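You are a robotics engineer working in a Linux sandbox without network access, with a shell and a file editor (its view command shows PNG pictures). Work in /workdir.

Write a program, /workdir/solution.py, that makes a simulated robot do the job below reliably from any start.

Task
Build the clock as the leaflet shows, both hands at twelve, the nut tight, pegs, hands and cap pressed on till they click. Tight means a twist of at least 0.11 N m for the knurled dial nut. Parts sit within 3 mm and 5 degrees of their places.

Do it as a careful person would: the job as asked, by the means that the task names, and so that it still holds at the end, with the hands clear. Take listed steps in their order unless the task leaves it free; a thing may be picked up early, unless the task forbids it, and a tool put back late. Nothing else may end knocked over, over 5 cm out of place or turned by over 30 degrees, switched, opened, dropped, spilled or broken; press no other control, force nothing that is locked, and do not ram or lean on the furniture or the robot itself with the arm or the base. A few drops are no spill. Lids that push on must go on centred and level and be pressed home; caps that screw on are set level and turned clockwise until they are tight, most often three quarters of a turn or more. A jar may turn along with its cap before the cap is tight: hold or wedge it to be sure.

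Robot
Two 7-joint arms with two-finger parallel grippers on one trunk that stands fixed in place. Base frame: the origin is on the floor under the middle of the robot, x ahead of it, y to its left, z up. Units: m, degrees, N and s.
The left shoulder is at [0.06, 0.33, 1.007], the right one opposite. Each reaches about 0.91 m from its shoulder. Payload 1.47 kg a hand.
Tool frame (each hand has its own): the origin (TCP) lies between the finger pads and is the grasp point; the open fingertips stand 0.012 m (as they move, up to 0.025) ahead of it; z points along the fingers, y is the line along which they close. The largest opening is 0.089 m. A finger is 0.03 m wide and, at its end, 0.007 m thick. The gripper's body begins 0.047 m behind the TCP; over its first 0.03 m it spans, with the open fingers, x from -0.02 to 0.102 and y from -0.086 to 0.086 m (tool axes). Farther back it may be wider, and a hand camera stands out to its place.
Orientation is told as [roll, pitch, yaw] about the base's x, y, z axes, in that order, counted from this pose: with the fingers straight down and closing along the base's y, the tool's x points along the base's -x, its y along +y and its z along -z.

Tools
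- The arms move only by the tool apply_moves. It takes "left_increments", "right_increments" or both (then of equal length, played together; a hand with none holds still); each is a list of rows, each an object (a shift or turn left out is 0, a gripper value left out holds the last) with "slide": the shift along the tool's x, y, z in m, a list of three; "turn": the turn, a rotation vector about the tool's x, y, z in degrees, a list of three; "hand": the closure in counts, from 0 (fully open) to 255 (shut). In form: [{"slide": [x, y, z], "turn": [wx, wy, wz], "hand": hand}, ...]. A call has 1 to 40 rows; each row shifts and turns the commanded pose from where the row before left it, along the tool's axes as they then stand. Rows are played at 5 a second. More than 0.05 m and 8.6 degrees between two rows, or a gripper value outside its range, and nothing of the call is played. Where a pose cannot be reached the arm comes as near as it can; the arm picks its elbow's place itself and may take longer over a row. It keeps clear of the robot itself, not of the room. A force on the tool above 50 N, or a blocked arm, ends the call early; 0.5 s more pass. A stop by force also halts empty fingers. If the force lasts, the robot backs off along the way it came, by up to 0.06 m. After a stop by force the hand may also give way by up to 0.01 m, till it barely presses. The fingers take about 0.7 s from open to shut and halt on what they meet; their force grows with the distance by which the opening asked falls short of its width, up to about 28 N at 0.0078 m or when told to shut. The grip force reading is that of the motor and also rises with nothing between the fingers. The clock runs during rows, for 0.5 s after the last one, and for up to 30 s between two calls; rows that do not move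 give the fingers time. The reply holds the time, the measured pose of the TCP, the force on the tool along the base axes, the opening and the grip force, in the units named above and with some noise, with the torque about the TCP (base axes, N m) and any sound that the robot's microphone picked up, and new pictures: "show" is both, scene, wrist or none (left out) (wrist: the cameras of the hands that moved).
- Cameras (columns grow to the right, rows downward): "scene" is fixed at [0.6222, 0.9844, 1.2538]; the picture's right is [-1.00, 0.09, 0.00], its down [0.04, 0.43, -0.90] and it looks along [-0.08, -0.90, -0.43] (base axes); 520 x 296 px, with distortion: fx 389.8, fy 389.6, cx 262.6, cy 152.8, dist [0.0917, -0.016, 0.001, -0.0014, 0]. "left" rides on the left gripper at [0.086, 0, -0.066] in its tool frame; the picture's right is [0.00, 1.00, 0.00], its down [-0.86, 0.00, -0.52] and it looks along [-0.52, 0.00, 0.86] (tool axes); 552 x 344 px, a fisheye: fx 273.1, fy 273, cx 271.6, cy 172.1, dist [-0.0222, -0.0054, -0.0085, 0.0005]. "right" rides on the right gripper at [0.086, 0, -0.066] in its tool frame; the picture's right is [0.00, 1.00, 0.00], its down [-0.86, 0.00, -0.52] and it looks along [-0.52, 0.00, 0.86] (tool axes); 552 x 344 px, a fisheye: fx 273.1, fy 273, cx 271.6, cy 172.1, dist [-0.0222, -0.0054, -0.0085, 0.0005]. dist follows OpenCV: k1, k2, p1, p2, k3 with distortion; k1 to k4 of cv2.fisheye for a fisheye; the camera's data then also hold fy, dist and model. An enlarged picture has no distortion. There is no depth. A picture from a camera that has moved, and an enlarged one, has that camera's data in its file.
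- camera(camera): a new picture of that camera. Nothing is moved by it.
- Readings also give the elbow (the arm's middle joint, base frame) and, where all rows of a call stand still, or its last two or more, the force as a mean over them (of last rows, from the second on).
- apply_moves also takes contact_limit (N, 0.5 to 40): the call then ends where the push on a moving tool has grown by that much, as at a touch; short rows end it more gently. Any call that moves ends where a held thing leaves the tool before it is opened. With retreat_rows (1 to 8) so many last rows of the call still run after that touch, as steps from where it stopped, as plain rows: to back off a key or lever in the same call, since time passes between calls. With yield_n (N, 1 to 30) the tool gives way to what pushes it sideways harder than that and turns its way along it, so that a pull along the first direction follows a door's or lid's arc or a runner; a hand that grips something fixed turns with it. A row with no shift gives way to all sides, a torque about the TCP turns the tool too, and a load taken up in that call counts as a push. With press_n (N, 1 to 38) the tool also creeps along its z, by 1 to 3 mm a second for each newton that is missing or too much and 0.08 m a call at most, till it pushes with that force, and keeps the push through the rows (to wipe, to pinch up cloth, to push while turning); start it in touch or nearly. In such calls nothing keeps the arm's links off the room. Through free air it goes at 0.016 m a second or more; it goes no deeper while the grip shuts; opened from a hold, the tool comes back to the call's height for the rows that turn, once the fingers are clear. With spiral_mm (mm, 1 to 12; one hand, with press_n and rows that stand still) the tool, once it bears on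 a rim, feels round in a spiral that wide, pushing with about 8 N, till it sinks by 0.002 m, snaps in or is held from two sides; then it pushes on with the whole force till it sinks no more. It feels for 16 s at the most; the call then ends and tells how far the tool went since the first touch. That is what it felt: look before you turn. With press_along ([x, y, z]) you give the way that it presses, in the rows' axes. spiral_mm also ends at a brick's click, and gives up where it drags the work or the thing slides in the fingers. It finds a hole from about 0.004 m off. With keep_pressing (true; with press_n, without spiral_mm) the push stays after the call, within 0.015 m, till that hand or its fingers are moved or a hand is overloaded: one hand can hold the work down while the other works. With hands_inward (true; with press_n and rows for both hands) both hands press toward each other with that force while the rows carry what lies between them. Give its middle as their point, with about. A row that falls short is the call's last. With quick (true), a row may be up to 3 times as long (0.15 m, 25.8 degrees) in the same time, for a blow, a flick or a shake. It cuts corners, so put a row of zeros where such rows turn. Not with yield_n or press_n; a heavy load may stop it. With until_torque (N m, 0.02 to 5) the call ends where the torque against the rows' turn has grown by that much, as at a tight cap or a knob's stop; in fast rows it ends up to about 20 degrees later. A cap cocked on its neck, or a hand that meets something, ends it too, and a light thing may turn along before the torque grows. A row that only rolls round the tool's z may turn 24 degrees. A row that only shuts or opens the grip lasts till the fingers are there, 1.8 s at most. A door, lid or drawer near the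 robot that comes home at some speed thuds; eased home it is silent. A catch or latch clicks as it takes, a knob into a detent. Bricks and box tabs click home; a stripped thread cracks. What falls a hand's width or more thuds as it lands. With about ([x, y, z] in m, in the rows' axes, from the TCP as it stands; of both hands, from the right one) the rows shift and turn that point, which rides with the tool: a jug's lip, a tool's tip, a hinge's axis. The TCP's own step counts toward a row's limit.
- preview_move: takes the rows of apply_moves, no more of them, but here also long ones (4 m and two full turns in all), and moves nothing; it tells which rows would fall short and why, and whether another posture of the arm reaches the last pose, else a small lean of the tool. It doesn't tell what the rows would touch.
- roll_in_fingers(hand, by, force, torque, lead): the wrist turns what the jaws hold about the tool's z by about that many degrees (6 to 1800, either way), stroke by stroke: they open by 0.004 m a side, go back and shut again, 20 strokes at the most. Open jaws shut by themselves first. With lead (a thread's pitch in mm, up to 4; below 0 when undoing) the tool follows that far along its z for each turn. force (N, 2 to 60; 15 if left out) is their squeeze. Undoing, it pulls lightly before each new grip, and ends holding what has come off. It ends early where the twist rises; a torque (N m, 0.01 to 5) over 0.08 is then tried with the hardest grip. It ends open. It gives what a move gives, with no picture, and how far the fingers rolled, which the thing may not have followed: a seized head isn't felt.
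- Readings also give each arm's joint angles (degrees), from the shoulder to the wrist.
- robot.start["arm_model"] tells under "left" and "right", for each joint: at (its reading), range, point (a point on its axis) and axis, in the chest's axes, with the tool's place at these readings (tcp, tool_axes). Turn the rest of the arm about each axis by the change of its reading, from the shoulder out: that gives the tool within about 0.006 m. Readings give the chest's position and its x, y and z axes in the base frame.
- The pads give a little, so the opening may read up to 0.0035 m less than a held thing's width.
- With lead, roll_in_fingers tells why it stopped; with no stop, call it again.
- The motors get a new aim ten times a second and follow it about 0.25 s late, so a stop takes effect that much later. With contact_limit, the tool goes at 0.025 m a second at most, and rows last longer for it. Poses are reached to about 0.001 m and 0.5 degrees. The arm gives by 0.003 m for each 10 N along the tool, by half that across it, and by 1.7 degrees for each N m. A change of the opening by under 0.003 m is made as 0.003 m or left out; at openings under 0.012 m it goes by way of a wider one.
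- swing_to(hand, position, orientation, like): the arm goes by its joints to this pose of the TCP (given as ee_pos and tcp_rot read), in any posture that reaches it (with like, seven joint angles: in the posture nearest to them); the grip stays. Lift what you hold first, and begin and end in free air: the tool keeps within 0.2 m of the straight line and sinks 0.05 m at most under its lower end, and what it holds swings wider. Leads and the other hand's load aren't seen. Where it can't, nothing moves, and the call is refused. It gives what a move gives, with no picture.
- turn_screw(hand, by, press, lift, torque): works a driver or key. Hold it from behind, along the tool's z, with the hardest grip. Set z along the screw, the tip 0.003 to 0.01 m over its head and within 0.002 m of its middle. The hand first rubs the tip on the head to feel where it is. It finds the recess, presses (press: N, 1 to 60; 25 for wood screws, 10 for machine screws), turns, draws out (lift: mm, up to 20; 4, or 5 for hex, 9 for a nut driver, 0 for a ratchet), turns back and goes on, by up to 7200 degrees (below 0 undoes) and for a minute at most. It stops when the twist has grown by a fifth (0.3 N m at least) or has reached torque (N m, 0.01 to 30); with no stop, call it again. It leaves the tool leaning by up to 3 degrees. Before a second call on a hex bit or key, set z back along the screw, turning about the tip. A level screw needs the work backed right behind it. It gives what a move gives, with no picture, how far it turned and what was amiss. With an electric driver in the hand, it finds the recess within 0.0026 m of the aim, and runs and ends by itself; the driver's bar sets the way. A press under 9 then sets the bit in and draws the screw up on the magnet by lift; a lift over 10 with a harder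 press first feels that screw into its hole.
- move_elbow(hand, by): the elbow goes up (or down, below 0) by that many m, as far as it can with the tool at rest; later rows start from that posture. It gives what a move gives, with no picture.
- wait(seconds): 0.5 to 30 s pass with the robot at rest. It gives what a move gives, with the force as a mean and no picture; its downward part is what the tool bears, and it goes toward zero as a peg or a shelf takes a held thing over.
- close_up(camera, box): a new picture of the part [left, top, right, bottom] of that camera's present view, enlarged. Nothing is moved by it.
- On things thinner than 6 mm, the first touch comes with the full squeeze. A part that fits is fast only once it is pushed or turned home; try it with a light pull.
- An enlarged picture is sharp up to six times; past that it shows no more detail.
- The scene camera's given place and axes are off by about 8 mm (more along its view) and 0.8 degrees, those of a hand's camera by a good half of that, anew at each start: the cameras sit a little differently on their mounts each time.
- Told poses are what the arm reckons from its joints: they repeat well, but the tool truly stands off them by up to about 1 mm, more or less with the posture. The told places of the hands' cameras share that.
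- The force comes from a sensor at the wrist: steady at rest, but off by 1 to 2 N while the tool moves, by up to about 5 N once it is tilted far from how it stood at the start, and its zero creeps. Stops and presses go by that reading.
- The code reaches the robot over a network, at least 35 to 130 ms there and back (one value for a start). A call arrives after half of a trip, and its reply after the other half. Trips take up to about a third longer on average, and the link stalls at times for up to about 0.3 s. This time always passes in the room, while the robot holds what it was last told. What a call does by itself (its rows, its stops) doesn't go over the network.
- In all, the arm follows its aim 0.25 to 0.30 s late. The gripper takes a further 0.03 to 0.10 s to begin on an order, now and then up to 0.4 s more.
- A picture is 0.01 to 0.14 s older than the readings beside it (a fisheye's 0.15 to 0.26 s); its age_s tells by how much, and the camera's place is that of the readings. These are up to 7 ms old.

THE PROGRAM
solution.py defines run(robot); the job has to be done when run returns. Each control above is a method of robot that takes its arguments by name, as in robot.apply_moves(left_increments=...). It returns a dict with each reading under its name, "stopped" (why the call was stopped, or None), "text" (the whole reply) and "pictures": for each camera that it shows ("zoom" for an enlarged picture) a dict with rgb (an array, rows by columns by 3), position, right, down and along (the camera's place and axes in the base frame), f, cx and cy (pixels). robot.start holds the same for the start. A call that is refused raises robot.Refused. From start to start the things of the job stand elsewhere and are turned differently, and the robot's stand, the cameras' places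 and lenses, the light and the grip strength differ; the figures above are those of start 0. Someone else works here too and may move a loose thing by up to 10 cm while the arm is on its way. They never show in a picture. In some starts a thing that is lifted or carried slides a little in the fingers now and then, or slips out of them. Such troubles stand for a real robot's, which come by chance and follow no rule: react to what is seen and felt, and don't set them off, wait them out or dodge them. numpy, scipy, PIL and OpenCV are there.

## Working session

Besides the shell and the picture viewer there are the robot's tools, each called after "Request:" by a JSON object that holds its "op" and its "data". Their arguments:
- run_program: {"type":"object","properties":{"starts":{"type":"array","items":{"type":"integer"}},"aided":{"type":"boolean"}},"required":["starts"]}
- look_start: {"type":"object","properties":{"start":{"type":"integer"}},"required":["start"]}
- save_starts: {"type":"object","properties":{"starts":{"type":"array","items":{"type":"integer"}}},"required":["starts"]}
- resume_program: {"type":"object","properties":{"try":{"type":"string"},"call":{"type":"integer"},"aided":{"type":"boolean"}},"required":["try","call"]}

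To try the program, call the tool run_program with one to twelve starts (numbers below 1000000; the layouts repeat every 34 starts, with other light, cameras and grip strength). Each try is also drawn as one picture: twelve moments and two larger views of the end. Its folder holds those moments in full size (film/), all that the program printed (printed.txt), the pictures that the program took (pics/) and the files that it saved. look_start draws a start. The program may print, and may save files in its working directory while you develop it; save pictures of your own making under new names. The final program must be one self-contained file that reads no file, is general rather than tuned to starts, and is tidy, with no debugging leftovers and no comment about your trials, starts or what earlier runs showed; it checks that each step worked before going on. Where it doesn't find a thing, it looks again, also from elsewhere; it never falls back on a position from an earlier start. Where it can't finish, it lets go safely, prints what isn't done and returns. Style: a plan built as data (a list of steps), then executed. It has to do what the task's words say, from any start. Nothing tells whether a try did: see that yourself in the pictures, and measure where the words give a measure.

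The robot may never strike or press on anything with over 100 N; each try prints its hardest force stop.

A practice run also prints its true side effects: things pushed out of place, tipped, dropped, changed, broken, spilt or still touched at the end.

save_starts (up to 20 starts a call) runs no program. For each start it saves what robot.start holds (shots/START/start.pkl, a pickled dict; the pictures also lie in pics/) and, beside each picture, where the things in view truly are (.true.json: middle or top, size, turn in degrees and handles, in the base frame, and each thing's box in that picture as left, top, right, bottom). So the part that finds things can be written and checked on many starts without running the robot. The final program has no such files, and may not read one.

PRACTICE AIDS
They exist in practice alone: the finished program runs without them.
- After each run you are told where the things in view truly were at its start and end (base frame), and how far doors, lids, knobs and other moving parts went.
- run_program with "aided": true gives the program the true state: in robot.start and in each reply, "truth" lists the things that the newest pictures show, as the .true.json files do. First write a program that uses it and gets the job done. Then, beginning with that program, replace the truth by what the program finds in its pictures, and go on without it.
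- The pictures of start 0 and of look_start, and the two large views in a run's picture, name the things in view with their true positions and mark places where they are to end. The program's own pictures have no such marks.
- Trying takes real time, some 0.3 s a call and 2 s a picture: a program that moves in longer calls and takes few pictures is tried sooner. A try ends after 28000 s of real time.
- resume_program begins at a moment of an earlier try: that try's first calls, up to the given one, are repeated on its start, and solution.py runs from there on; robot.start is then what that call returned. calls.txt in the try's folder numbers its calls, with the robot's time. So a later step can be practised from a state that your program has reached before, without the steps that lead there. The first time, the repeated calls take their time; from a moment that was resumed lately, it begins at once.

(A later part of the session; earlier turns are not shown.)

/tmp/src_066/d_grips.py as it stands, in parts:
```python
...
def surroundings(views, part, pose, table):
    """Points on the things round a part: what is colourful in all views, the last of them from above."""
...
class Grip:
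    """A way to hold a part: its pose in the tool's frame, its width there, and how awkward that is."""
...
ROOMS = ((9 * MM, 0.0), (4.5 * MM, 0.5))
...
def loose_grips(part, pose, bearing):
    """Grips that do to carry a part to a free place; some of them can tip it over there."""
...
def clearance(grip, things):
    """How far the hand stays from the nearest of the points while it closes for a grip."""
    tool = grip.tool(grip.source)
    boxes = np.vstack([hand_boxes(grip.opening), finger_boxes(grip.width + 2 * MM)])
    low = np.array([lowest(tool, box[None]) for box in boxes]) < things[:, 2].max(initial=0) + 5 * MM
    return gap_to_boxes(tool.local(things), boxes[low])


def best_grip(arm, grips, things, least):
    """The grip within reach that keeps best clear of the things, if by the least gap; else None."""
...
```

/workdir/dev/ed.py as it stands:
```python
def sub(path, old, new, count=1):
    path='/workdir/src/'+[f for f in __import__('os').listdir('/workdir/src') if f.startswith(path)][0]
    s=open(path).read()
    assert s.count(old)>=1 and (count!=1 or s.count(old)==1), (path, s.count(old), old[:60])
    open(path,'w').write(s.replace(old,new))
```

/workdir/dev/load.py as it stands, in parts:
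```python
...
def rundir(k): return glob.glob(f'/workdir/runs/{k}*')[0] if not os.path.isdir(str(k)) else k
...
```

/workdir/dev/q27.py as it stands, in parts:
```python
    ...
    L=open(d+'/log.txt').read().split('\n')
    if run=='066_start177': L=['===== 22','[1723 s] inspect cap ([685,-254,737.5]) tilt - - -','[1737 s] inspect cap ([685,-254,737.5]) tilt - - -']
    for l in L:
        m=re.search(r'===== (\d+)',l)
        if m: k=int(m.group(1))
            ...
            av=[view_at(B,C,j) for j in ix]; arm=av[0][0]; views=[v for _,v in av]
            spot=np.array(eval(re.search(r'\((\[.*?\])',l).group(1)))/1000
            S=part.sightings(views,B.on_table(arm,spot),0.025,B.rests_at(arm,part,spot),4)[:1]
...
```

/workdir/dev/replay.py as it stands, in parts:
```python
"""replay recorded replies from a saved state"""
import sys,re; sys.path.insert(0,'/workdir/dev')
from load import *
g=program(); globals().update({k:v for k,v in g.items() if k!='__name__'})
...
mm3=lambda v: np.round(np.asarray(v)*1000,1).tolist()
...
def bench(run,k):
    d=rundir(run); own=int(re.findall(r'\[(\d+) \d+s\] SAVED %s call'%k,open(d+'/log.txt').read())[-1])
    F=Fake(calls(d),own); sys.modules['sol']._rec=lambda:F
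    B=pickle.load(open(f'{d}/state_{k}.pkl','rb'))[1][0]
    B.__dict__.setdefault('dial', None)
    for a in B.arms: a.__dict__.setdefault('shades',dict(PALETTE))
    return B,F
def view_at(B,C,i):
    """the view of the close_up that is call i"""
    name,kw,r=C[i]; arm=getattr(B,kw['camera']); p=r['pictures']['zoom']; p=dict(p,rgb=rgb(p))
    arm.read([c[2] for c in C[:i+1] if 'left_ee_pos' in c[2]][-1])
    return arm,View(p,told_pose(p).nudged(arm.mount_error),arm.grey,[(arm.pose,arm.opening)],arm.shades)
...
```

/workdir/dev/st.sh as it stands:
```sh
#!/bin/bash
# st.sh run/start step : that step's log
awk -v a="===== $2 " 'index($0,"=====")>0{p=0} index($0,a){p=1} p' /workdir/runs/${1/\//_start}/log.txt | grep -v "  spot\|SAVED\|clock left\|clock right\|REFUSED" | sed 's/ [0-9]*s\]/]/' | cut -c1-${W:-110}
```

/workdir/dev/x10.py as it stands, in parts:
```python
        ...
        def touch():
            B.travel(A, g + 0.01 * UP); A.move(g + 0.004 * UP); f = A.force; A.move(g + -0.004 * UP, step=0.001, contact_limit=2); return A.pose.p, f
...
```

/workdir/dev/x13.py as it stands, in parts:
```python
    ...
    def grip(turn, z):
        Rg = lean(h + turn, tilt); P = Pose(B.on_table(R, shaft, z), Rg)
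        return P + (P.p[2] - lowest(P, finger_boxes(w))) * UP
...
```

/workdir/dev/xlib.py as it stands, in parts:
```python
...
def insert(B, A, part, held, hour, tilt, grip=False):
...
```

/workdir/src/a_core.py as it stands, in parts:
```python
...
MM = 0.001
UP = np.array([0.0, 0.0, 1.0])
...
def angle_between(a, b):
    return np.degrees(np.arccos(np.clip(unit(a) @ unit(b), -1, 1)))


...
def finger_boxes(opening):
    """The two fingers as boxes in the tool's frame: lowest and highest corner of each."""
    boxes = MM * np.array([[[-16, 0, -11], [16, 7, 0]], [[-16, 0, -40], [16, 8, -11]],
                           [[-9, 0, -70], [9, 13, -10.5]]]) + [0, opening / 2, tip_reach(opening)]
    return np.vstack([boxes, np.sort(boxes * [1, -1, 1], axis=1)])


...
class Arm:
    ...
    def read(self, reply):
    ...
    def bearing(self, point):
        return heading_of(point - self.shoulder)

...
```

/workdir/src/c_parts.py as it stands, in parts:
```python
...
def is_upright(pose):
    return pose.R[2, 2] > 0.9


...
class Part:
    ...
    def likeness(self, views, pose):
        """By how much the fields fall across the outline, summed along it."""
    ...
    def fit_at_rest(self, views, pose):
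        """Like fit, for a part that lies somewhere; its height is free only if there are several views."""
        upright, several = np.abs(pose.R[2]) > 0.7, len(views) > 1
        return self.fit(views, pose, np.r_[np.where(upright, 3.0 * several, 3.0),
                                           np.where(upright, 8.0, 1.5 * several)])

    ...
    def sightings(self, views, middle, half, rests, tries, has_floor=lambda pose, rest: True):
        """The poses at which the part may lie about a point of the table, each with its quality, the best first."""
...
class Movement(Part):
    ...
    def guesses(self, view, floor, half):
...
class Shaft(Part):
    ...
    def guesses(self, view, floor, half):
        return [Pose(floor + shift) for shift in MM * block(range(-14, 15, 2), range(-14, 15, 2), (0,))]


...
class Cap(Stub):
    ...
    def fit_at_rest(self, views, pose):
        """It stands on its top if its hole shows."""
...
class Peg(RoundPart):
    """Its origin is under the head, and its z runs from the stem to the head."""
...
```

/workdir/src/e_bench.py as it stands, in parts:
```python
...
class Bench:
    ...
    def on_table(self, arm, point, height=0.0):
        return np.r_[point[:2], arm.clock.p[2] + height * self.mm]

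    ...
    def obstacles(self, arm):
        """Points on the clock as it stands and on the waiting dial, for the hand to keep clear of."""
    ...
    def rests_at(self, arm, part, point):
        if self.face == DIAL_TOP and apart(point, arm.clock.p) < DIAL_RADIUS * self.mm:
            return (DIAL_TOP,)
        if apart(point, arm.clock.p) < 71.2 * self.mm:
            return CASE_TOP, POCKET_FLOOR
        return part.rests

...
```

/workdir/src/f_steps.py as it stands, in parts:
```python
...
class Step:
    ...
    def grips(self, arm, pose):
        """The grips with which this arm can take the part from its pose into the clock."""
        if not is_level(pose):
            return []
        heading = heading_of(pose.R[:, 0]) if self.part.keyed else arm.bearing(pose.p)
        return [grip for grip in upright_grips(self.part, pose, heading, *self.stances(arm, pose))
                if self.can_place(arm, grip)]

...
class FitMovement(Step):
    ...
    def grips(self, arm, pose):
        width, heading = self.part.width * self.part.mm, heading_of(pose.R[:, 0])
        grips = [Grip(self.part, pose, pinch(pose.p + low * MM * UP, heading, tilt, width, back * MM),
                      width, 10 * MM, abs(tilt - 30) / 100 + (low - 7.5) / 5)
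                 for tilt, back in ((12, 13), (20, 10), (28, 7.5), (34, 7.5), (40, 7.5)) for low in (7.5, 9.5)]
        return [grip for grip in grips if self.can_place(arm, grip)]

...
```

```bash
cd /workdir && cp -r src /tmp/src_068 && cat dev/replay.py && python - <<'E'
import sys; sys.path.insert(0,'dev')
from ed import sub
sub('d','''        self.ready = False             # whether the part can be fitted from this grip
''','''        self.ready = False             # whether the part can be fitted from this grip
        self.narrowest = width         # the width that is left if the part swings round between the pads
''')
sub('d','''        cost += isinstance(part, Washer) * np.ptp(touch[:, 2]) / (3 * MM)
''','''        swings = isinstance(part, Peg) and span > 0.3 * width and width > 1.3 * part.width * part.mm
        cost += swings + isinstance(part, Washer) * np.ptp(touch[:, 2]) / (3 * MM)
''')
sub('d','''                grips += [Grip(part, pose, tool, width, room, awkward + more, tips and tilt < 0)
                          for room, more in ROOMS]
''','''                for room, more in ROOMS:
                    grips.append(Grip(part, pose, tool, width, room, awkward + more, tips and tilt < 0))
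                    grips[-1].narrowest = part.width * part.mm if swings else width
''')
sub('d','finger_boxes(grip.width + 2 * MM)])','finger_boxes(grip.narrowest + 2 * MM)])')
E
cat > dev/q31.py <<'E'
"""replays relocations of lying pegs"""
import sys,time; sys.path.insert(0,'/workdir/dev')
from replay import *
for a in sys.argv[1:]:
    run,i=a.split(':'); run=run.replace('/','_start'); i=int(i); d=rundir(run)
    L=open(d+'/log.txt').read().split('\n'); k=None
    for l in L:
        m=re.search(r'===== (\d+)',l)
        if m: k=int(m.group(1))
        if l.startswith('[%d '%i) and '] inspect' in l: break
    B,F=bench(run,k); C=F.C; part=Peg(B.mm,'teal' if 'teal' in l else 'orange')
    ix=[j for j in range(i-16,i+1) if C[j][0]=='close_up'][-3:]
    av=[view_at(B,C,j) for j in ix]; arm=av[0][0]; views=[v for _,v in av]
    spot=np.array(eval(re.search(r'\((\[.*?\])',l).group(1)))/1000
    pose,q=part.sightings(views,B.on_table(arm,spot),0.025,B.rests_at(arm,part,spot),4)[0]
    things=np.vstack([B.obstacles(arm),surroundings(views,part,pose,arm.clock.p[2])])
    t=time.time(); G=loose_grips(part,pose,arm.bearing(pose.p)); g=best_grip(arm,G,things,-3*MM)
    print(a,'ang %.0f w %.1f gap %.1f cost %.2f'%(np.degrees(np.arcsin(abs(g.held.R[1,2]))),g.width*1000,1000*clearance(g,things),g.cost),np.round(g.held.p*1000,1),'%.1fs'%(time.time()-t),flush=True)
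E
python dev/q31.py 068/216:873 068/216:975 068/213:433 068/212:1099 068/210:868 067/188:847 067/188:483 066/180:1528 066/179:331 068/213:622 068/213:1033 068/214:241 068/220:245 068/212:563 068/210:902 068/210:1022 068/209:232 068/212:997
```

```text
"""replay recorded replies from a saved state"""
import sys,re; sys.path.insert(0,'/workdir/dev')
from load import *
g=program(); globals().update({k:v for k,v in g.items() if k!='__name__'})
np.set_printoptions(precision=2,suppress=True,linewidth=190)
mm3=lambda v: np.round(np.asarray(v)*1000,1).tolist()
pstr=lambda pose:(mm3(pose.p), np.round(Rotation.from_matrix(pose.R).as_rotvec(degrees=True), 1).tolist())
g.update(trace=lambda *a:None,traced=lambda:"",log=lambda *a:None,show=lambda *a:None,keep=lambda *a,**k:None,mm3=mm3,pstr=pstr)
class End(Exception): pass
class Fake:
    class Refused(Exception): pass
    def __init__(s,C,i): s.C=C; s.i=i; s.start=C[0][2]
    def __getattr__(s,name):
        if name.startswith('__'): raise AttributeError(name)
        def call(**kw):
            s.i+=1
            if s.i>=len(s.C) or s.C[s.i][0]!=name: raise End(s.i)
            r=dict(s.C[s.i][2]); r['pictures']={c:dict(p,rgb=rgb(p)) for c,p in r['pictures'].items() if c=='zoom'}
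            return r
        return call
def bench(run,k):
    d=rundir(run); own=int(re.findall(r'\[(\d+) \d+s\] SAVED %s call'%k,open(d+'/log.txt').read())[-1])
    F=Fake(calls(d),own); sys.modules['sol']._rec=lambda:F
    B=pickle.load(open(f'{d}/state_{k}.pkl','rb'))[1][0]
    B.__dict__.setdefault('dial', None)
    for a in B.arms: a.__dict__.setdefault('shades',dict(PALETTE))
    return B,F
def view_at(B,C,i):
    """the view of the close_up that is call i"""
    name,kw,r=C[i]; arm=getattr(B,kw['camera']); p=r['pictures']['zoom']; p=dict(p,rgb=rgb(p))
    arm.read([c[2] for c in C[:i+1] if 'left_ee_pos' in c[2]][-1])
    return arm,View(p,told_pose(p).nudged(arm.mount_error),arm.grey,[(arm.pose,arm.opening)],arm.shades)
JET=cv2.applyColorMap(np.arange(256,dtype=np.uint8)[None],cv2.COLORMAP_JET)[0,:,::-1].tolist()
def topview(pose,part,things,tool=None,opening=0,size=400):
    im=np.zeros((size,size,3),np.uint8); px=lambda P:np.round(size/2-(P-pose.p)[...,[1,0]]*size/0.08).astype(np.int32)
    z0=np.vstack(part.solid(pose))[:,2].min()
    for P in things[np.argsort(things[:,2])]:
        h=(P[2]-z0)*1000; c=JET[int(np.clip(h*9,0,255))]
        cv2.rectangle(im,px(P)-3,px(P)+3,c,-1)
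    for s in part.solid(pose): cv2.polylines(im,[cv2.convexHull(px(s))],True,(255,255,255),1)
    if tool is not None:
        for b in finger_boxes(opening)[[0,3]]: cv2.polylines(im,[cv2.convexHull(px(tool(block(*b.T))))],True,(255,0,255),1)
    return im
068/216:873 ang 60 w 21.8 gap 1.7 cost 0.80 [-10.5   0.1  20.1] 0.9s
068/216:975 ang 60 w 21.8 gap 2.5 cost 1.18 [-6.  -0.1 24.1] 1.1s
068/213:433 ang 0 w 12.4 gap 2.6 cost 1.46 [-9.6  0.  26. ] 2.1s
068/212:1099 ang 60 w 22.3 gap 2.1 cost 1.23 [-10.5   0.1  21.7] 1.1s
068/210:868 ang 15 w 15.1 gap 2.7 cost 0.85 [13.7 -1.2 19.6] 0.4s
067/188:847 ang 60 w 24.5 gap 2.0 cost 1.30 [-5.5 -0.1 23.4] 1.6s
067/188:483 ang 75 w 25.2 gap 1.5 cost 1.82 [-14.6   0.8  23.5] 4.5s
066/180:1528 ang 60 w 22.2 gap 2.0 cost 1.58 [-6.3 -0.1 23.8] 2.2s
066/179:331 ang 0 w 12.4 gap 2.5 cost 1.46 [-9.6  0.  26. ] 2.2s
068/213:622 ang 75 w 23.2 gap 2.5 cost 1.35 [-13.4  -0.7  22.5] 1.1s
068/213:1033 ang 0 w 12.4 gap -0.5 cost 0.82 [ 4.5  0.  24.2] 4.8s
068/214:241 ang 60 w 22.3 gap 1.7 cost 0.82 [-5.8 -0.1 20.1] 1.0s
068/220:245 ang 15 w 15.0 gap 2.3 cost 1.01 [ 4.6  1.2 19.7] 0.8s
068/212:563 ang 75 w 22.9 gap 2.2 cost 0.86 [ 9.7 -0.7 20.1] 0.5s
068/210:902 ang 15 w 15.1 gap 2.1 cost 1.15 [-4.1  1.2 24.6] 1.1s
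068/210:1022 ang 15 w 15.1 gap 0.4 cost 1.38 [-4.5  1.2 23.9] 4.3s
068/209:232 ang 15 w 14.4 gap 2.1 cost 0.83 [-3.9  1.2 20. ] 0.4s
068/212:997 ang 15 w 14.1 gap 1.5 cost 1.25 [-4.7  1.1 24.6] 2.4s
```

```bash
cd /workdir && W=150 dev/st.sh 068/219 22 | grep -v "spot\|weight\|\] clock\|\] sits" | head -100
```

```text
[1570] ===== 22 press the cap on cpu 61
[1573]   cap hole 0.00
[1584]   cap hole -0.10
[1584]   cap hole -0.06
[1584]   cap hole -0.11
[1584]   cap hole -0.14
[1584] inspect cap ([735.7, -362.4, 739.2], [-80.1, -62.2, -79.4]) tilt 90 0.53 22.7
[1584] relocate tips gap 159.5
[1590]   cap hole 0.06
[1590] close [0.2, -0.6, 0.0] 0.86 w 11.6 cost 0.63 ([-15.6, 0.0, 23.0], [0.0, 94.5, 0.0])
[1593] picked [0.2, 0.4, 0.0] w 11.9 [0.2 0.9 0.1] 28.3
[1601] laid [703.3, -327.9, 740.3] worth 9.4 [0.4, 0.1, -2.3]
[1615]   cap hole 0.06
[1615]   cap hole 0.04
[1615]   cap hole 0.06
[1615]   cap hole -0.02
[1615] inspect cap ([698.7, -326.6, 741.0], [123.6, -3.6, 127.4]) tilt 88 0.93 27.4
[1615] relocate tips gap 12.7
[1621]   cap hole 0.44
[1621] close [0.9, -0.1, 0.0] 0.93 w 11.6 cost 0.44 ([-15.5, 0.0, 23.1], [-0.0, 96.8, -0.0])
[1624] picked [0.0, -0.2, -0.2] w 11.9 [0.4 0.6 0.1] 28.1
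[1633] laid [708.3, -367.9, 740.1] worth 8.8 [0.5, 0.7, -2.2]
[1647]   cap hole 0.58
[1647]   cap hole 0.58
[1647]   cap hole 0.00
[1647]   cap hole -0.03
[1647] inspect cap ([706.6, -367.2, 744.2], [-178.2, -0.8, 1.2]) tilt 178 0.97 22.0
[1647] relocate tips gap 13.3
[1653]   cap hole 0.08
[1653] close [0.5, -0.5, 0.0] 0.92 w 11.6 cost 0.50 ([-11.3, 0.1, 19.6], [0.3, 3.6, -30.0])
[1658] picked [0.3, 0.1, 0.0] w 11.9 [0.8 1.  0.4] 27.6
[1668] laid [708.3, -322.9, 745.4] worth 9.2 [-0.2, -0.3, 14.0]
[1682]   cap hole 0.56
[1682]   cap hole 0.56
[1682]   cap hole -0.01
[1682]   cap hole -0.03
[1682] inspect cap ([718.0, -320.1, 744.2], [-179.9, 0.1, -1.1]) tilt 179 0.95 23.4
[1682] relocate tips gap 26.4
[1688]   cap hole 0.14
[1688] close [0.4, -0.3, 0.0] 0.99 w 11.6 cost 0.43 ([-11.5, 0.0, 19.8], [0.1, 5.7, -0.0])
[1693] picked [0.4, -0.7, 0.4] w 11.6 [0.5 1.3 0.5] 28.1
[1702] laid [703.3, -357.9, 745.1] worth 9.0 [0.3, 1.4, 14.0]
[1716]   cap hole 0.62
[1716]   cap hole 0.62
[1716]   cap hole -0.00
[1716]   cap hole -0.03
[1716] inspect cap ([717.3, -355.7, 744.3], [-178.6, 1.2, -1.3]) tilt 178 0.96 23.9
[1716] relocate tips gap 27.7
[1722]   cap hole 0.19
[1722] close [0.9, -0.3, 0.0] 0.93 w 11.6 cost 0.44 ([-11.5, 0.1, 19.7], [1.4, 5.8, -0.1])
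[1727] picked [0.2, 0.6, -0.4] w 11.9 [0.8 0.8 0.3] 27.7
[1737] laid [708.3, -312.9, 745.1] worth 9.2 [0.6, 0.5, 13.0]
[1739] TROUBLE the cap does not come to lie so that it can be taken
[1759]   cap hole 0.57
[1759]   cap hole 0.57
[1759]   cap hole -0.00
[1759]   cap hole -0.02
[1759] inspect cap ([721.2, -315.1, 744.2], [-179.0, 0.2, -1.2]) tilt 179 0.97 24.2
[1759] relocate tips gap 30.1
[1765]   cap hole 0.13
[1765] close [0.9, 0.0, 0.0] 0.96 w 11.6 cost 0.44 ([-11.5, 0.1, 19.7], [1.0, 5.8, -0.0])
[1770] picked [1.0, -0.2, 0.2] w 11.6 [0.6 1.  0.2] 28.4
[1779] laid [703.3, -352.9, 745.1] worth 9.1 [0.7, 0.1, 13.4]
[1793]   cap hole 0.60
[1793]   cap hole 0.60
[1793]   cap hole 0.00
[1793]   cap hole -0.02
[1793] inspect cap ([715.8, -352.8, 744.2], [-179.1, -0.9, -0.9]) tilt 179 0.98 23.7
[1793] relocate tips gap 26.2
[1799]   cap hole 0.13
[1799] close [0.2, -0.7, 0.0] 0.93 w 11.6 cost 0.44 ([-11.5, 0.1, 19.7], [0.9, 5.6, -0.0])
[1803] picked [-0.1, 0.0, 0.2] w 11.6 [0.7 1.1 0.8] 27.9
[1812] laid [708.3, -312.9, 745.1] worth 9.2 [-0.8, 0.8, 14.3]
[1826]   cap hole 0.55
[1826]   cap hole 0.55
[1826]   cap hole -0.07
[1826]   cap hole -0.07
[1826] inspect cap ([720.0, -312.7, 744.2], [179.4, 1.5, 1.9]) tilt 179 0.96 23.6
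[1826] relocate tips gap 28.6
[1832]   cap hole 0.10
[1832] close [0.7, -0.4, 0.0] 0.98 w 11.6 cost 0.43 ([-11.5, 0.0, 19.7], [-0.6, 6.2, 0.0])
[1835] picked [0.0, 0.2, 0.0] w 11.6 [0.9 1.2 0.6] 27.5
[1844] laid [703.3, -352.9, 745.0] worth 9.1 [0.3, 0.0, 15.2]
[1858]   cap hole 0.61
[1858]   cap hole 0.61
[1858]   cap hole -0.03
[1858]   cap hole -0.03
[1858] inspect cap ([717.8, -351.1, 744.0], [-178.5, 1.3, -1.2]) tilt 178 0.93 23.9
[1858] relocate tips gap 21.2
[1864]   cap hole 0.32
[1864] close [0.8, -0.7, 0.0] 0.96 w 11.6 cost 0.51 ([-11.6, 0.1, 19.7], [2.6, 6.0, 29.9])
[1869] picked [0.1, 1.0, 0.5] w 11.6 [0.8 1.4 0.6] 27.8
[1878] laid [708.3, -312.9, 745.0] worth 9.2 [0.2, -0.1, 13.4]
[1892]   cap hole 0.57
[1892]   cap hole 0.57
[1892]   cap hole -0.03
[1892]   cap hole -0.03
[1892] inspect cap ([720.8, -312.5, 744.4], [179.8, 0.5, 1.8]) tilt 179 0.95 23.7
[1892] relocate tips gap 30.0
[1898]   cap hole 0.16
```

```bash
cd /workdir && grep -n "class Cap" -A40 src/c_parts.py; grep -n "class RoundPart" -A62 src/c_parts.py
```

```text
322:class Cap(Stub):
323-    name, radius, height, glossy, contrast = "cap", 6.0, 9.0, True, 0.2
324-
325-    def tipping(self, pose):
326-        return 76 if pose.R[2, 2] < -0.7 else super().tipping(pose)
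327-
328-    def fit_at_rest(self, views, pose):
329-        """It stands on its top if its hole shows."""
330-        pose, quality = super().fit_at_rest(views, pose)
331-        middle, around = (sample(views[-1].light, views[-1].pixels(pose(self.mm * points))) for points in (
332-            block((-1.2, 0, 1.2), (-1.2, 0, 1.2), (self.height,)), circle(4, self.height)))
333-        log('  cap hole %.2f' % (np.median(around) - np.sort(middle)[1]))
334-        if len(views) > 1 and is_upright(pose) and np.sort(middle)[1] < np.median(around) - 0.2:
335-            pose = self.overturned(pose)
336-        return pose, quality
337-
338-
339-class Peg(RoundPart):
340-    """Its origin is under the head, and its z runs from the stem to the head."""
341-
342-    radius, height, stem, stem_width, socket = 6.0, 9.5, 12.0, 4.7, 14.0
343-    pieces = [turned_part((6, 0), (6, 8.6), (5.1, 9.5)), turned_part((1.3, -12), (2.35, -10.9), (2.35, 0))]
344-
345-    def __init__(self, mm, colour):
346-        self.mm, self.colour, self.name = mm, colour, colour + " peg"
347-
348-    def tipping(self, pose):
349-        return 0 if is_lying(pose) else 60
350-
351-    def layers(self, view, pose):
352-        return [(self.field(view), self.pieces[:1] if is_upright(pose) else self.pieces)]
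353-
354-    def convinces(self, views, pose):
355-        """The cap has no stem, and a hand's blade is longer than one."""
356-        axis = pose(block((0,), (0,), (4, -9.5, -19, -27)) * self.mm)
357-        head, stem, *beyond = np.median([sample(self.field(view), view.pixels(axis)) for view in views], axis=0)
358-        return super().convinces(views, pose) and (is_upright(pose) or stem > 0.4 * head > min(beyond))
359-
360-    def guesses(self, view, floor, half):
361-        found = []
362-        for spot in blobs(self.chart(view, floor, self.radius, half), self.field(view), 3 * MM, 0.3, 0.008)[:10]:
243:class RoundPart(Part):
244-    radius, height, contrast = 0.0, 0.0, 0.25
245-
246-    @property
247-    def pieces(self):
248-        return [cylinder(self.radius, 0, self.height)]
249-
250-    @property
251-    def width(self):
252-        return 2 * self.radius
253-
254-    def guesses(self, view, floor, half):
255-        chart = self.chart(view, floor, self.height / 2, half)
256-        spots = round_spots(chart, self.field(view), (self.radius - 2) * self.mm,
257-                            (self.radius + 2.5) * self.mm, self.contrast)
258-        return [Pose(spot - self.height / 2 * self.mm * UP) for spot in spots]
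259-
260-    def centred(self, view, spot, floor, height, axis):
261-        """The pose with its z along the axis whose middle is so high, on the line of sight to the spot."""
262-        middle = view.on_plane(view.pixels(spot), floor + height * self.mm * UP)
263-        return Pose(middle - self.height / 2 * self.mm * axis, axes_about(axis, UP))
264-
265-    def tint_on_top(self, view, pose, colour):
266-        return np.median(sample(view.tint(colour), view.pixels(pose(self.mm * circle(0.6 * self.radius, self.height)))))
267-
268-    def overturned(self, pose):
269-        return pose @ Pose(self.height * self.mm * UP, spin([1, 0, 0], 180))
270-
271-    def on_its_side(self, view, spot, floor, headings=range(-90, 90, 15)):
272-        return [self.centred(view, spot, floor, self.radius, level(heading)) for heading in headings]
273-
274-
275-class Brass(RoundPart):
276-    def field(self, view):
277-        return view.warmth
278-
279-    def convinces(self, views, pose):
280-        """The hour hand's hub is as round and as warm, but red."""
281-        return super().convinces(views, pose) and self.tint_on_top(views[-1], pose, "red") < 0.3
282-
283-
284-class Washer(RoundPart):
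285-    side, rests = "left", (PIN_TOP, TRAY_FLOOR, 0.0)
286-
287-
288-class RubberWasher(Washer):
289-    """Its outline merges with its shadow, so its height is told by whether the pin shows in its hole."""
290-
291-    name, radius, height, soft = "rubber washer", 12.0, 1.8, True
292-    contrast, plain = 0.12, 15.0
293-
294-    def field(self, view):
295-        return -view.light
296-
297-    def may_rest(self, view, pose, rest):
298-        pin = np.median(sample(view.tint("wood", ("grey",)), view.pixels(pose(self.mm * circle(1.5, 4)))))
299-        log('  pin %.2f' % pin)
300-        return rest > PIN_TOP or (rest == PIN_TOP) == (pin > 0.4)
301-
302-
303-class BrassWasher(Brass, Washer):
304-    name, radius, height, plain = "brass washer", 9.9, 1.6, 28.0
305-
```

```bash
cd /workdir && cat > dev/q32.py <<'E'
import re,glob
for f in sorted(glob.glob('/workdir/runs/0[3-9][0-9]_*/log.txt')):
    L=open(f).read().split('\n'); name=f.split('/')[-2]
    for part in ('cap','nut'):
        out=[];on=False
        for l in L:
            if '] inspect' in l:
                on='inspect '+part in l
                if on: out.append(re.search(r'tilt (\d+)',l).group(1))
            elif on and '] laid' in l: out.append('(%s)'%l.split()[-1].strip(']'))
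            elif on and 'TROUBLE' in l: out.append('T')
        if any(o.isdigit() and int(o)>30 for o in out): print(name,part,' '.join(out))
E
python dev/q32.py; grep -n "class Stub" -A14 src/c_parts.py; grep -n "BODY_BOXES" -B1 -A6 src/a_core.py | head -50
```

```text
053_start74 nut 2 T T 1 1 2 1 93 1
053_start75 nut 93 1
054_start102 cap 2 T 178 (-0.3) 178 (-1.0) 178 (1.3) 178 (-0.9) 177 (0.2) T T T T T T
054_start102 nut 0 2 T 90 (2.6) 2
054_start103 cap 1 T 179 (-2.3) 178 (-1.0) 179 (-2.2) 179 (-1.5) 179 (-0.7) T T
054_start103 nut 93 0 T 1
054_start104 cap 1 T 178 (-1.4) 179 (-2.1) 88 (-1.4) 1
054_start105 cap 1 T 90 (-0.1) 90 (0.7) 1
054_start105 nut 2 T 0 T T 92 1
054_start106 cap 1 T 179 (-0.6) 179 (-1.0) 177 (-1.2) 179 (-1.4) 179 (-1.3) T T T T T T
054_start106 nut 94 2 T 1 T T 2
054_start86 cap 2 T 89 (-1.5) 90 (2.7) 178 (-2.0) 179 (3.4) (-1.9) 179 (-2.1) T T T T T T
054_start87 cap 2 T 90 T T T T T T
054_start87 nut 93 2 T 1
056_start109 cap 1 T 1 T 179 (14.4) 87 (-0.2) 2
056_start111 cap 0 T 3 T 90 (0.6) 178 (13.2) 90 (0.4) 1
059_start112 cap 1 T 91 T 180 T T T T T T
059_start113 cap 1 T 179 (13.8) 87 (-0.6) 1
059_start114 cap 1 92 (-2.0) 90 (6.7) (6.6) (6.8) (6.6) 91 1 T 1
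059_start114 nut 89 92 91 89 94 90 2 T 1 T 3
059_start118 cap 1 T 179 (14.0) 87 (-1.2) 2
061_start151 cap 90 (-2.1) 89 (-2.3) 179 (15.0) 179 (14.8) 178 (14.4) T 179 (14.9) 179 (13.7) 179 (13.9) 91 (-2.7) 1
061_start155 nut 93 2 T T 2
066_start175 nut 93 3
066_start176 nut 94 94 2
067_start189 nut 93 1 T T 1 T T 2 T T 1 (-1.0) 2
068_start210 nut 88 2
068_start211 nut 94 2
068_start219 cap 90 (-2.3) 88 (-2.2) 178 (14.0) 179 (14.0) 178 (13.0) T 179 (13.4) 179 (14.3) 179 (15.2) 178 (13.4) 179 (14.3) T 179 (13.2) 179 (13.9) 178 (14.3) 179 T 179 (14.2) 178 (13.8) 179 (14.9) 180 (13.7) 179 (14.2) T 89 (-2.3) 1
307:class Stub(RoundPart):
308-    """A part that is thick enough to lie on its side."""
309-
310-    colour = "yellow"
311-
312-    def guesses(self, view, floor, half):
313-        spots = blobs(self.chart(view, floor, self.radius, half), view.tint(self.colour), 3 * MM, 0.3, 0.012)[:4]
314-        return super().guesses(view, floor, half) + [
315-            pose for spot in spots for pose in self.on_its_side(view, spot, floor)]
316-
317-
318-class Nut(Brass, Stub):
319-    name, radius, height, plain = "nut", 9.6, 7.9, 27.0
320-
321-
131-# The gripper's body, its motor, the camera and the wrist, likewise.
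132:BODY_BOXES = MM * np.array([[[-21, -53, -120], [28, 53, -47]], [[-58, -42, -150], [45, 42, -82]],
133-                            [[0, -48, -105], [112, 48, -62]], [[-46, -46, -300], [46, 46, -120]]])
134-
135-
136-def hand_boxes(opening):
137-    """The whole hand: the fingers, their links and all behind them."""
138-    links = MM * np.array([[[-17, 0, -55], [17, 21, -38]], [[-19, 0, -75], [19, 37, -52]],
139-                           [[-12, 0, -100], [12, 53, -61]]]) + [0, opening / 2, tip_reach(opening)]
140:    return np.vstack([finger_boxes(opening), links, np.sort(links * [1, -1, 1], axis=1), BODY_BOXES])
141-
142-
143-def gap_to_boxes(points, boxes):
144-    """How far the nearest of the points is from any of the boxes; below 0 inside one."""
145-    beyond = np.maximum(boxes[:, 0] - points[:, None], points[:, None] - boxes[:, 1])
146-    gaps = np.linalg.norm(np.maximum(beyond, 0), axis=2) + np.minimum(beyond.max(axis=2), 0)
```

```bash
cd /workdir && cat dev/q22.py; grep -n "inspect cap" runs/061_start151/log.txt | head -2; grep -n "inspect cap" runs/067_start185/log.txt runs/053_start83/log.txt | head; python dev/q22.py 068_start219:1574:right:4
```

```text
"""q22.py run:first:camera:count ... the next close-ups of a camera"""
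import sys; sys.path.insert(0,'/workdir/dev')
from load import *
rows=[]
for a in sys.argv[1:]:
    run,first,cam,n=a.split(':'); C=calls(run); ims=[]
    for i in range(int(first),len(C)):
        if C[i][0]=='close_up' and C[i][1]['camera']==cam:
            im=cv2.resize(rgb(C[i][2]['pictures']['zoom']),(250,250),interpolation=cv2.INTER_AREA); im=((im/255.)**0.7*255).astype(np.uint8)
            cv2.putText(im,str(i),(3,14),0,0.5,(255,255,0),1); ims.append(im)
            if len(ims)==int(n): break
    rows.append(np.hstack(ims))
cv2.imwrite('/workdir/v/a.png',np.vstack(rows)[...,::-1])
941:[2225 3144s] inspect cap ([737.2, -363.0, 739.9], [-76.6, -64.4, -76.4]) tilt 90 0.58 25.2
952:[2257 3196s] inspect cap ([703.5, -320.2, 741.9], [125.2, -1.2, 128.1]) tilt 89 0.89 28.0
runs/067_start185/log.txt:510:[1565 2187s] inspect cap ([738.7, -360.5, 737.4], [1.3, 0.7, -0.2]) tilt 1 0.96 26.8
runs/053_start83/log.txt:468:[1576 2255s] inspect cap ([739.2, -360.0, 737.2], [0.2, 0.4, 1.7]) tilt 0 0.97 26.5
```

View /workdir/v/a.png

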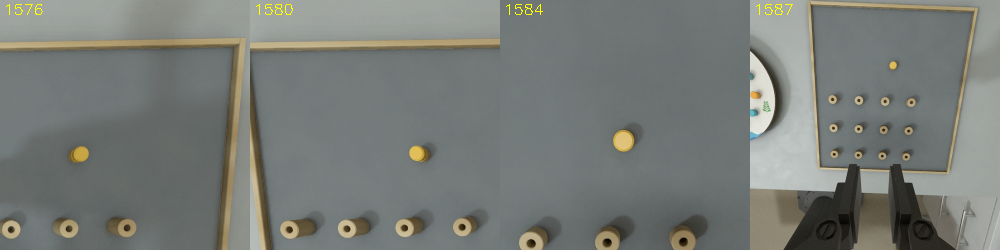

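```bash
cd /workdir && sed -n 1,140p src/c_parts.py
```

```text
# ---------------------------------------------------------------- the parts

# The kit's measures are in its own millimetres; their true size is taken from the case.
CASE_TOP, DIAL_TOP, TRAY_FLOOR, POCKET_FLOOR, MOVEMENT_TOP, SHAFT_TIP = 23.6, 27.4, 5.8, 5.8, 21.8, 58.5
DIAL_RADIUS, RING_RADIUS, PIN_TOP = 88.75, 60.0, 13.2


def turned_part(*rings):
    """A convex piece with these (radius, height) rings."""
    return np.vstack([circle(*ring) for ring in rings])


def blade(half, root, shoulder, tip, thick):
    return np.array([[x, side * y, z] for x, y in ((root, half), (shoulder, half), (tip, 0.2))
                     for side in (-1, 1) for z in (0, thick)])


def is_level(pose):
    return pose.R[2, 2] > 0.98


def is_upright(pose):
    return pose.R[2, 2] > 0.9


def is_lying(pose):
    return abs(pose.R[2, 2]) < 0.7


def blobs(chart, field, size, least, spacing):
    smooth = chart.blurred(chart.drawn(field), size) * chart.valid
    return chart.points(peaks(smooth, least, spacing / chart.pitch))


def round_spots(chart, field, inside, outside, least):
    """Places where the field is higher on a circle than on a wider one, nearly all the way round."""
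    smooth = chart.blurred(chart.drawn(field), 0.3 * (outside - inside))
    moved = lambda by: cv2.warpAffine(smooth, np.c_[np.eye(2), -by / chart.pitch], smooth.shape[::-1],
                                      borderMode=cv2.BORDER_REPLICATE)
    steps = np.sort([moved(inside * way) - moved(outside * way) for way in circle(1, count=12)[:, :2]], axis=0)
    return chart.points(peaks(steps[3:8].mean(axis=0) * chart.valid, least, inside / chart.pitch)[:24])


def best_heading(view, origins, probes, mm):
    """The level pose, of all headings about these origins, at which the probes read highest.

    A probe is a field, points of the part, and their weight. The origin is the middle of the first probe.
    """
    poses = [Pose(origin - R @ probes[0][1].mean(axis=0) * mm, R)
             for origin in origins for R in (spin(UP, heading) for heading in range(0, 360, 4))]
    score = sum(weight * sample(field, view.pixels(np.array([pose(mm * points) for pose in poses]))).mean(axis=1)
                for field, points, weight in probes)
    return poses[int(np.argmax(score))], score.max()


def hanger_shown(view, case, mm):
    """The share of the red hanger and post that is seen where a case of this pose has them."""
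    points = case(mm * np.vstack([circle(6, 5, 8) + [97, 0, 0], block((84, 88), (-2, 2), (31,))]))
    return np.mean(sample(view.tint("red"), view.pixels(points)) * view.unhidden(points))


class Part:
    """A kind of part: its shape, which stands on z = 0, and how to tell it in a picture."""

    name, colour, pieces = "", "", []
    rests = (TRAY_FLOOR, 0.0)      # heights at which it may lie
    spared = np.zeros((0, 3))      # points of it that the fingers keep off
    plain = 18.0                   # its likeness in a plain view
    glossy = False                 # whether its colour may fade when it is seen from straight above
    side, keyed, soft = "right", False, False

    def __init__(self, mm):
        self.mm = mm

    def field(self, view):
        return view.tint(self.colour)

    def layers(self, view, pose):
        """Pairs of a field and the pieces whose outline shows in it."""
        return [(self.field(view), self.pieces)]

    @property
    def extent(self):
        """The radius of a ball about its origin that holds it, with some room."""
        return np.linalg.norm(np.vstack(self.pieces), axis=1).max() * self.mm + 0.01

    def tipping(self, pose):
        """By how many degrees it has to be tipped to fall on a better face."""
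        return 60 if is_lying(pose) else 0

    def may_rest(self, view, pose, rest):
        """Whether its look agrees with its lying at this height."""
        return True

    def convinces(self, views, pose):
        """Whether what was fitted is this part and not something like it."""
        return self.likeness(views, pose) > 0.4 * self.plain

    def solid(self, pose, pieces=None):
        return [pose(piece * self.mm) for piece in pieces or self.pieces]

    def chart(self, view, middle, height, half):
        pitch = max(0.35 * MM, 1 / view.scale_at(middle))
        return Chart(view, Pose(middle + height * self.mm * UP), half, pitch)

    def likeness(self, views, pose):
        """By how much the fields fall across the outline, summed along it."""
        total = 0.0
        for view in views:
            step = 1.5 * MM * view.scale_at(pose.p)
            for field, pieces in self.layers(view, pose):
                solid = self.solid(pose, pieces)
                ends, shares, normals = outline(view, solid, step)
                pixels = view.pixels(between(solid, ends, shares))
                total += np.sum(sample(field, pixels - step * normals) - sample(field, pixels + step * normals))
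        return total / len(views)

    def fit(self, views, pose, spread):
        """The pose that fits the pictures, and how well; spread is along the pose's own axes (mm, degrees)."""
        def shape(pieces):
            return lambda x: self.solid(pose.nudged(x), pieces)

        spread = np.maximum(spread, 1e-3) * np.repeat([MM, np.pi / 180], 3)
        sights = [(view, field, shape(pieces)) for view in views for field, pieces in self.layers(view, pose)]
        x, quality = fit_outline(sights, np.zeros(6), spread)
        return pose.nudged(x), quality

    def fit_at_rest(self, views, pose):
        """Like fit, for a part that lies somewhere; its height is free only if there are several views."""
        upright, several = np.abs(pose.R[2]) > 0.7, len(views) > 1
        return self.fit(views, pose, np.r_[np.where(upright, 3.0 * several, 3.0),
                                           np.where(upright, 8.0, 1.5 * several)])

    def fit_leaning(self, views, pose):
        """Like fit, for a part that is propped up on something."""
        guesses = [pose.turned(level(heading), slope, pose.p) + rise * MM * UP
                   for heading, slope, rise in product(range(0, 360, 30), (20, 40), (-2, 2, 6))]
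        return self.fit(views, max(guesses, key=lambda guess: self.likeness(views, guess)), (3, 3, 3, 15, 15, 5))
```

```bash
cd /workdir && sed -n 140,166p src/c_parts.py; cat > dev/q33.py <<'E'
import sys,time; sys.path.insert(0,'/workdir/dev')
from replay import *
for run,i,spot in (('068_start219',1584,[736,-362,738]),('061_start151',2225,[737,-363,738])):
    B,F=bench(run,22); C=F.C; part=Cap(B.mm); spot=np.array(spot)/1000
    ix=[j for j in range(i-14,i+1) if C[j][0]=='close_up'][-3:]
    av=[view_at(B,C,j) for j in ix]; arm=av[0][0]; views=[v for _,v in av]
    print(run,B.mm,arm.clock.p)
    for rest in part.rests:
        for vi in (0,2):
            G=part.guesses(views[vi],B.on_table(arm,spot,rest),0.025)
            G=sorted(G,key=lambda p:-part.likeness(views,p))
            for n,p in enumerate(G):
                if n<2 or is_upright(p):
                    q=part.fit_at_rest(views,p)
                    print(rest,vi,n,mm3(p.p),'tilt %.0f like %.1f'%(angle_between(p.R[:,2],UP),part.likeness(views,p)),'->',mm3(q[0].p),'%.2f %.1f'%(q[1],part.likeness(views,q[0])))
    print([(mm3(p.p),round(q,2)) for p,q in part.sightings(views,B.on_table(arm,spot),0.025,part.rests,4)])
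E
python dev/q33.py
```

```text
        return self.fit(views, max(guesses, key=lambda guess: self.likeness(views, guess)), (3, 3, 3, 15, 15, 5))

    def sightings(self, views, middle, half, rests, tries, has_floor=lambda pose, rest: True):
        """The poses at which the part may lie about a point of the table, each with its quality, the best first."""
        guesses = [guess for view in (views[::2] if self.glossy else views[-1:]) for rest in rests
                   for guess in self.guesses(view, middle + rest * self.mm * UP, half)
                   if has_floor(guess, rest) and self.may_rest(view, guess, rest)]
        groups = []
        for guess in sorted(guesses, key=lambda guess: -self.likeness(views, guess)):
            group = next((group for group in groups if apart(group[0].p, guess.p) < 0.011), None)
            groups.append([guess]) if group is None else group.append(guess)
        merit = lambda fit: fit[1] * self.likeness(views, fit[0])
        return sorted((max((self.fit_at_rest(views, guess) for guess in group[:tries]), key=merit)
                       for group in groups[:12]), key=merit, reverse=True)


class Movement(Part):
    name, colour, width, height = "movement", "red", 52.8, 16.0
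    side, keyed, plain = "left", True, 42.0
    body = block((-28.5, 28.5), (-25.5, 25.5), (0, 16))
    label = block((18.4, 29.2), (-10.4, 10.4), (15.9, 16))
    tab = block((28, 39.7), (-9.4, 9.4), (0, 5.7))
    shaft = [cylinder(3.6, 16, 30), cylinder(2.7, 30, 39), turned_part((1.6, 39), (1.6, 52), (1.1, 52.5))]
    pieces, spared = [body, label, tab, *shaft], block((35, 39), range(-9, 10, 3), (3, 5.7))

    def layers(self, view, pose):
        return [(self.field(view), [self.label, self.tab]), (view.light, self.shaft)]
068_start219 0.0009730222891126819 [ 0.69 -0.07  0.73]
5.8 0 0 [736.7, -358.3, 737.4] tilt 0 like 19.6 -> [736.7, -358.3, 734.9] 0.95 23.4
5.8 0 1 [735.2, -361.0, 743.2] tilt 90 like 17.1 -> [735.7, -362.4, 739.3] 0.51 22.3
5.8 2 0 [736.7, -358.8, 737.4] tilt 0 like 19.3 -> [736.7, -358.3, 734.9] 0.96 23.4
5.8 2 1 [735.6, -354.6, 743.2] tilt 90 like 16.4 -> [735.7, -354.0, 739.2] 0.51 22.6
0.0 0 0 [737.1, -355.3, 737.6] tilt 90 like 17.5 -> [736.8, -353.8, 739.2] 0.50 22.7
0.0 0 1 [736.0, -363.9, 737.6] tilt 90 like 17.4 -> [735.8, -362.5, 739.2] 0.54 22.7
0.0 0 12 [737.9, -361.6, 731.7] tilt 0 like 9.3 -> [736.8, -358.3, 734.8] 0.97 23.4
0.0 2 0 [736.7, -354.1, 737.6] tilt 90 like 21.4 -> [736.9, -353.8, 739.2] 0.50 22.7
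0.0 2 1 [735.6, -362.7, 737.6] tilt 90 like 20.7 -> [735.8, -362.4, 739.2] 0.53 22.7
0.0 2 9 [736.7, -358.8, 731.7] tilt 0 like 18.1 -> [736.7, -358.3, 734.8] 0.96 23.4
[([735.8, -362.4, 739.2], np.float64(0.53))]
061_start151 0.0009756056958896956 [ 0.7  -0.07  0.73]
5.8 0 0 [737.7, -358.9, 738.0] tilt 0 like 22.7 -> [737.9, -358.7, 735.6] 0.97 26.3
5.8 0 1 [737.7, -352.7, 743.8] tilt 90 like 18.6 -> [738.1, -354.2, 740.0] 0.56 24.7
5.8 2 0 [738.0, -358.8, 738.0] tilt 0 like 22.2 -> [737.9, -358.7, 735.6] 0.97 26.3
5.8 2 1 [736.9, -354.9, 743.8] tilt 90 like 18.3 -> [737.0, -354.3, 740.1] 0.51 25.2
0.0 0 0 [737.0, -364.6, 738.2] tilt 90 like 18.9 -> [737.2, -363.0, 739.8] 0.58 25.2
0.0 0 1 [738.1, -356.0, 738.2] tilt 90 like 18.8 -> [738.1, -354.3, 739.9] 0.60 24.6
0.0 0 12 [738.1, -362.2, 732.3] tilt 0 like 11.4 -> [737.9, -358.7, 735.6] 0.97 26.3
0.0 2 0 [737.3, -363.4, 738.2] tilt 90 like 22.4 -> [737.3, -363.0, 739.9] 0.57 25.2
0.0 2 1 [738.4, -354.8, 738.2] tilt 90 like 22.4 -> [738.1, -354.3, 739.9] 0.57 24.9
0.0 2 11 [737.7, -358.8, 732.3] tilt 0 like 19.5 -> [737.9, -358.7, 735.6] 0.98 26.3
[([737.9, -358.7, 735.6], np.float64(0.97))]
```

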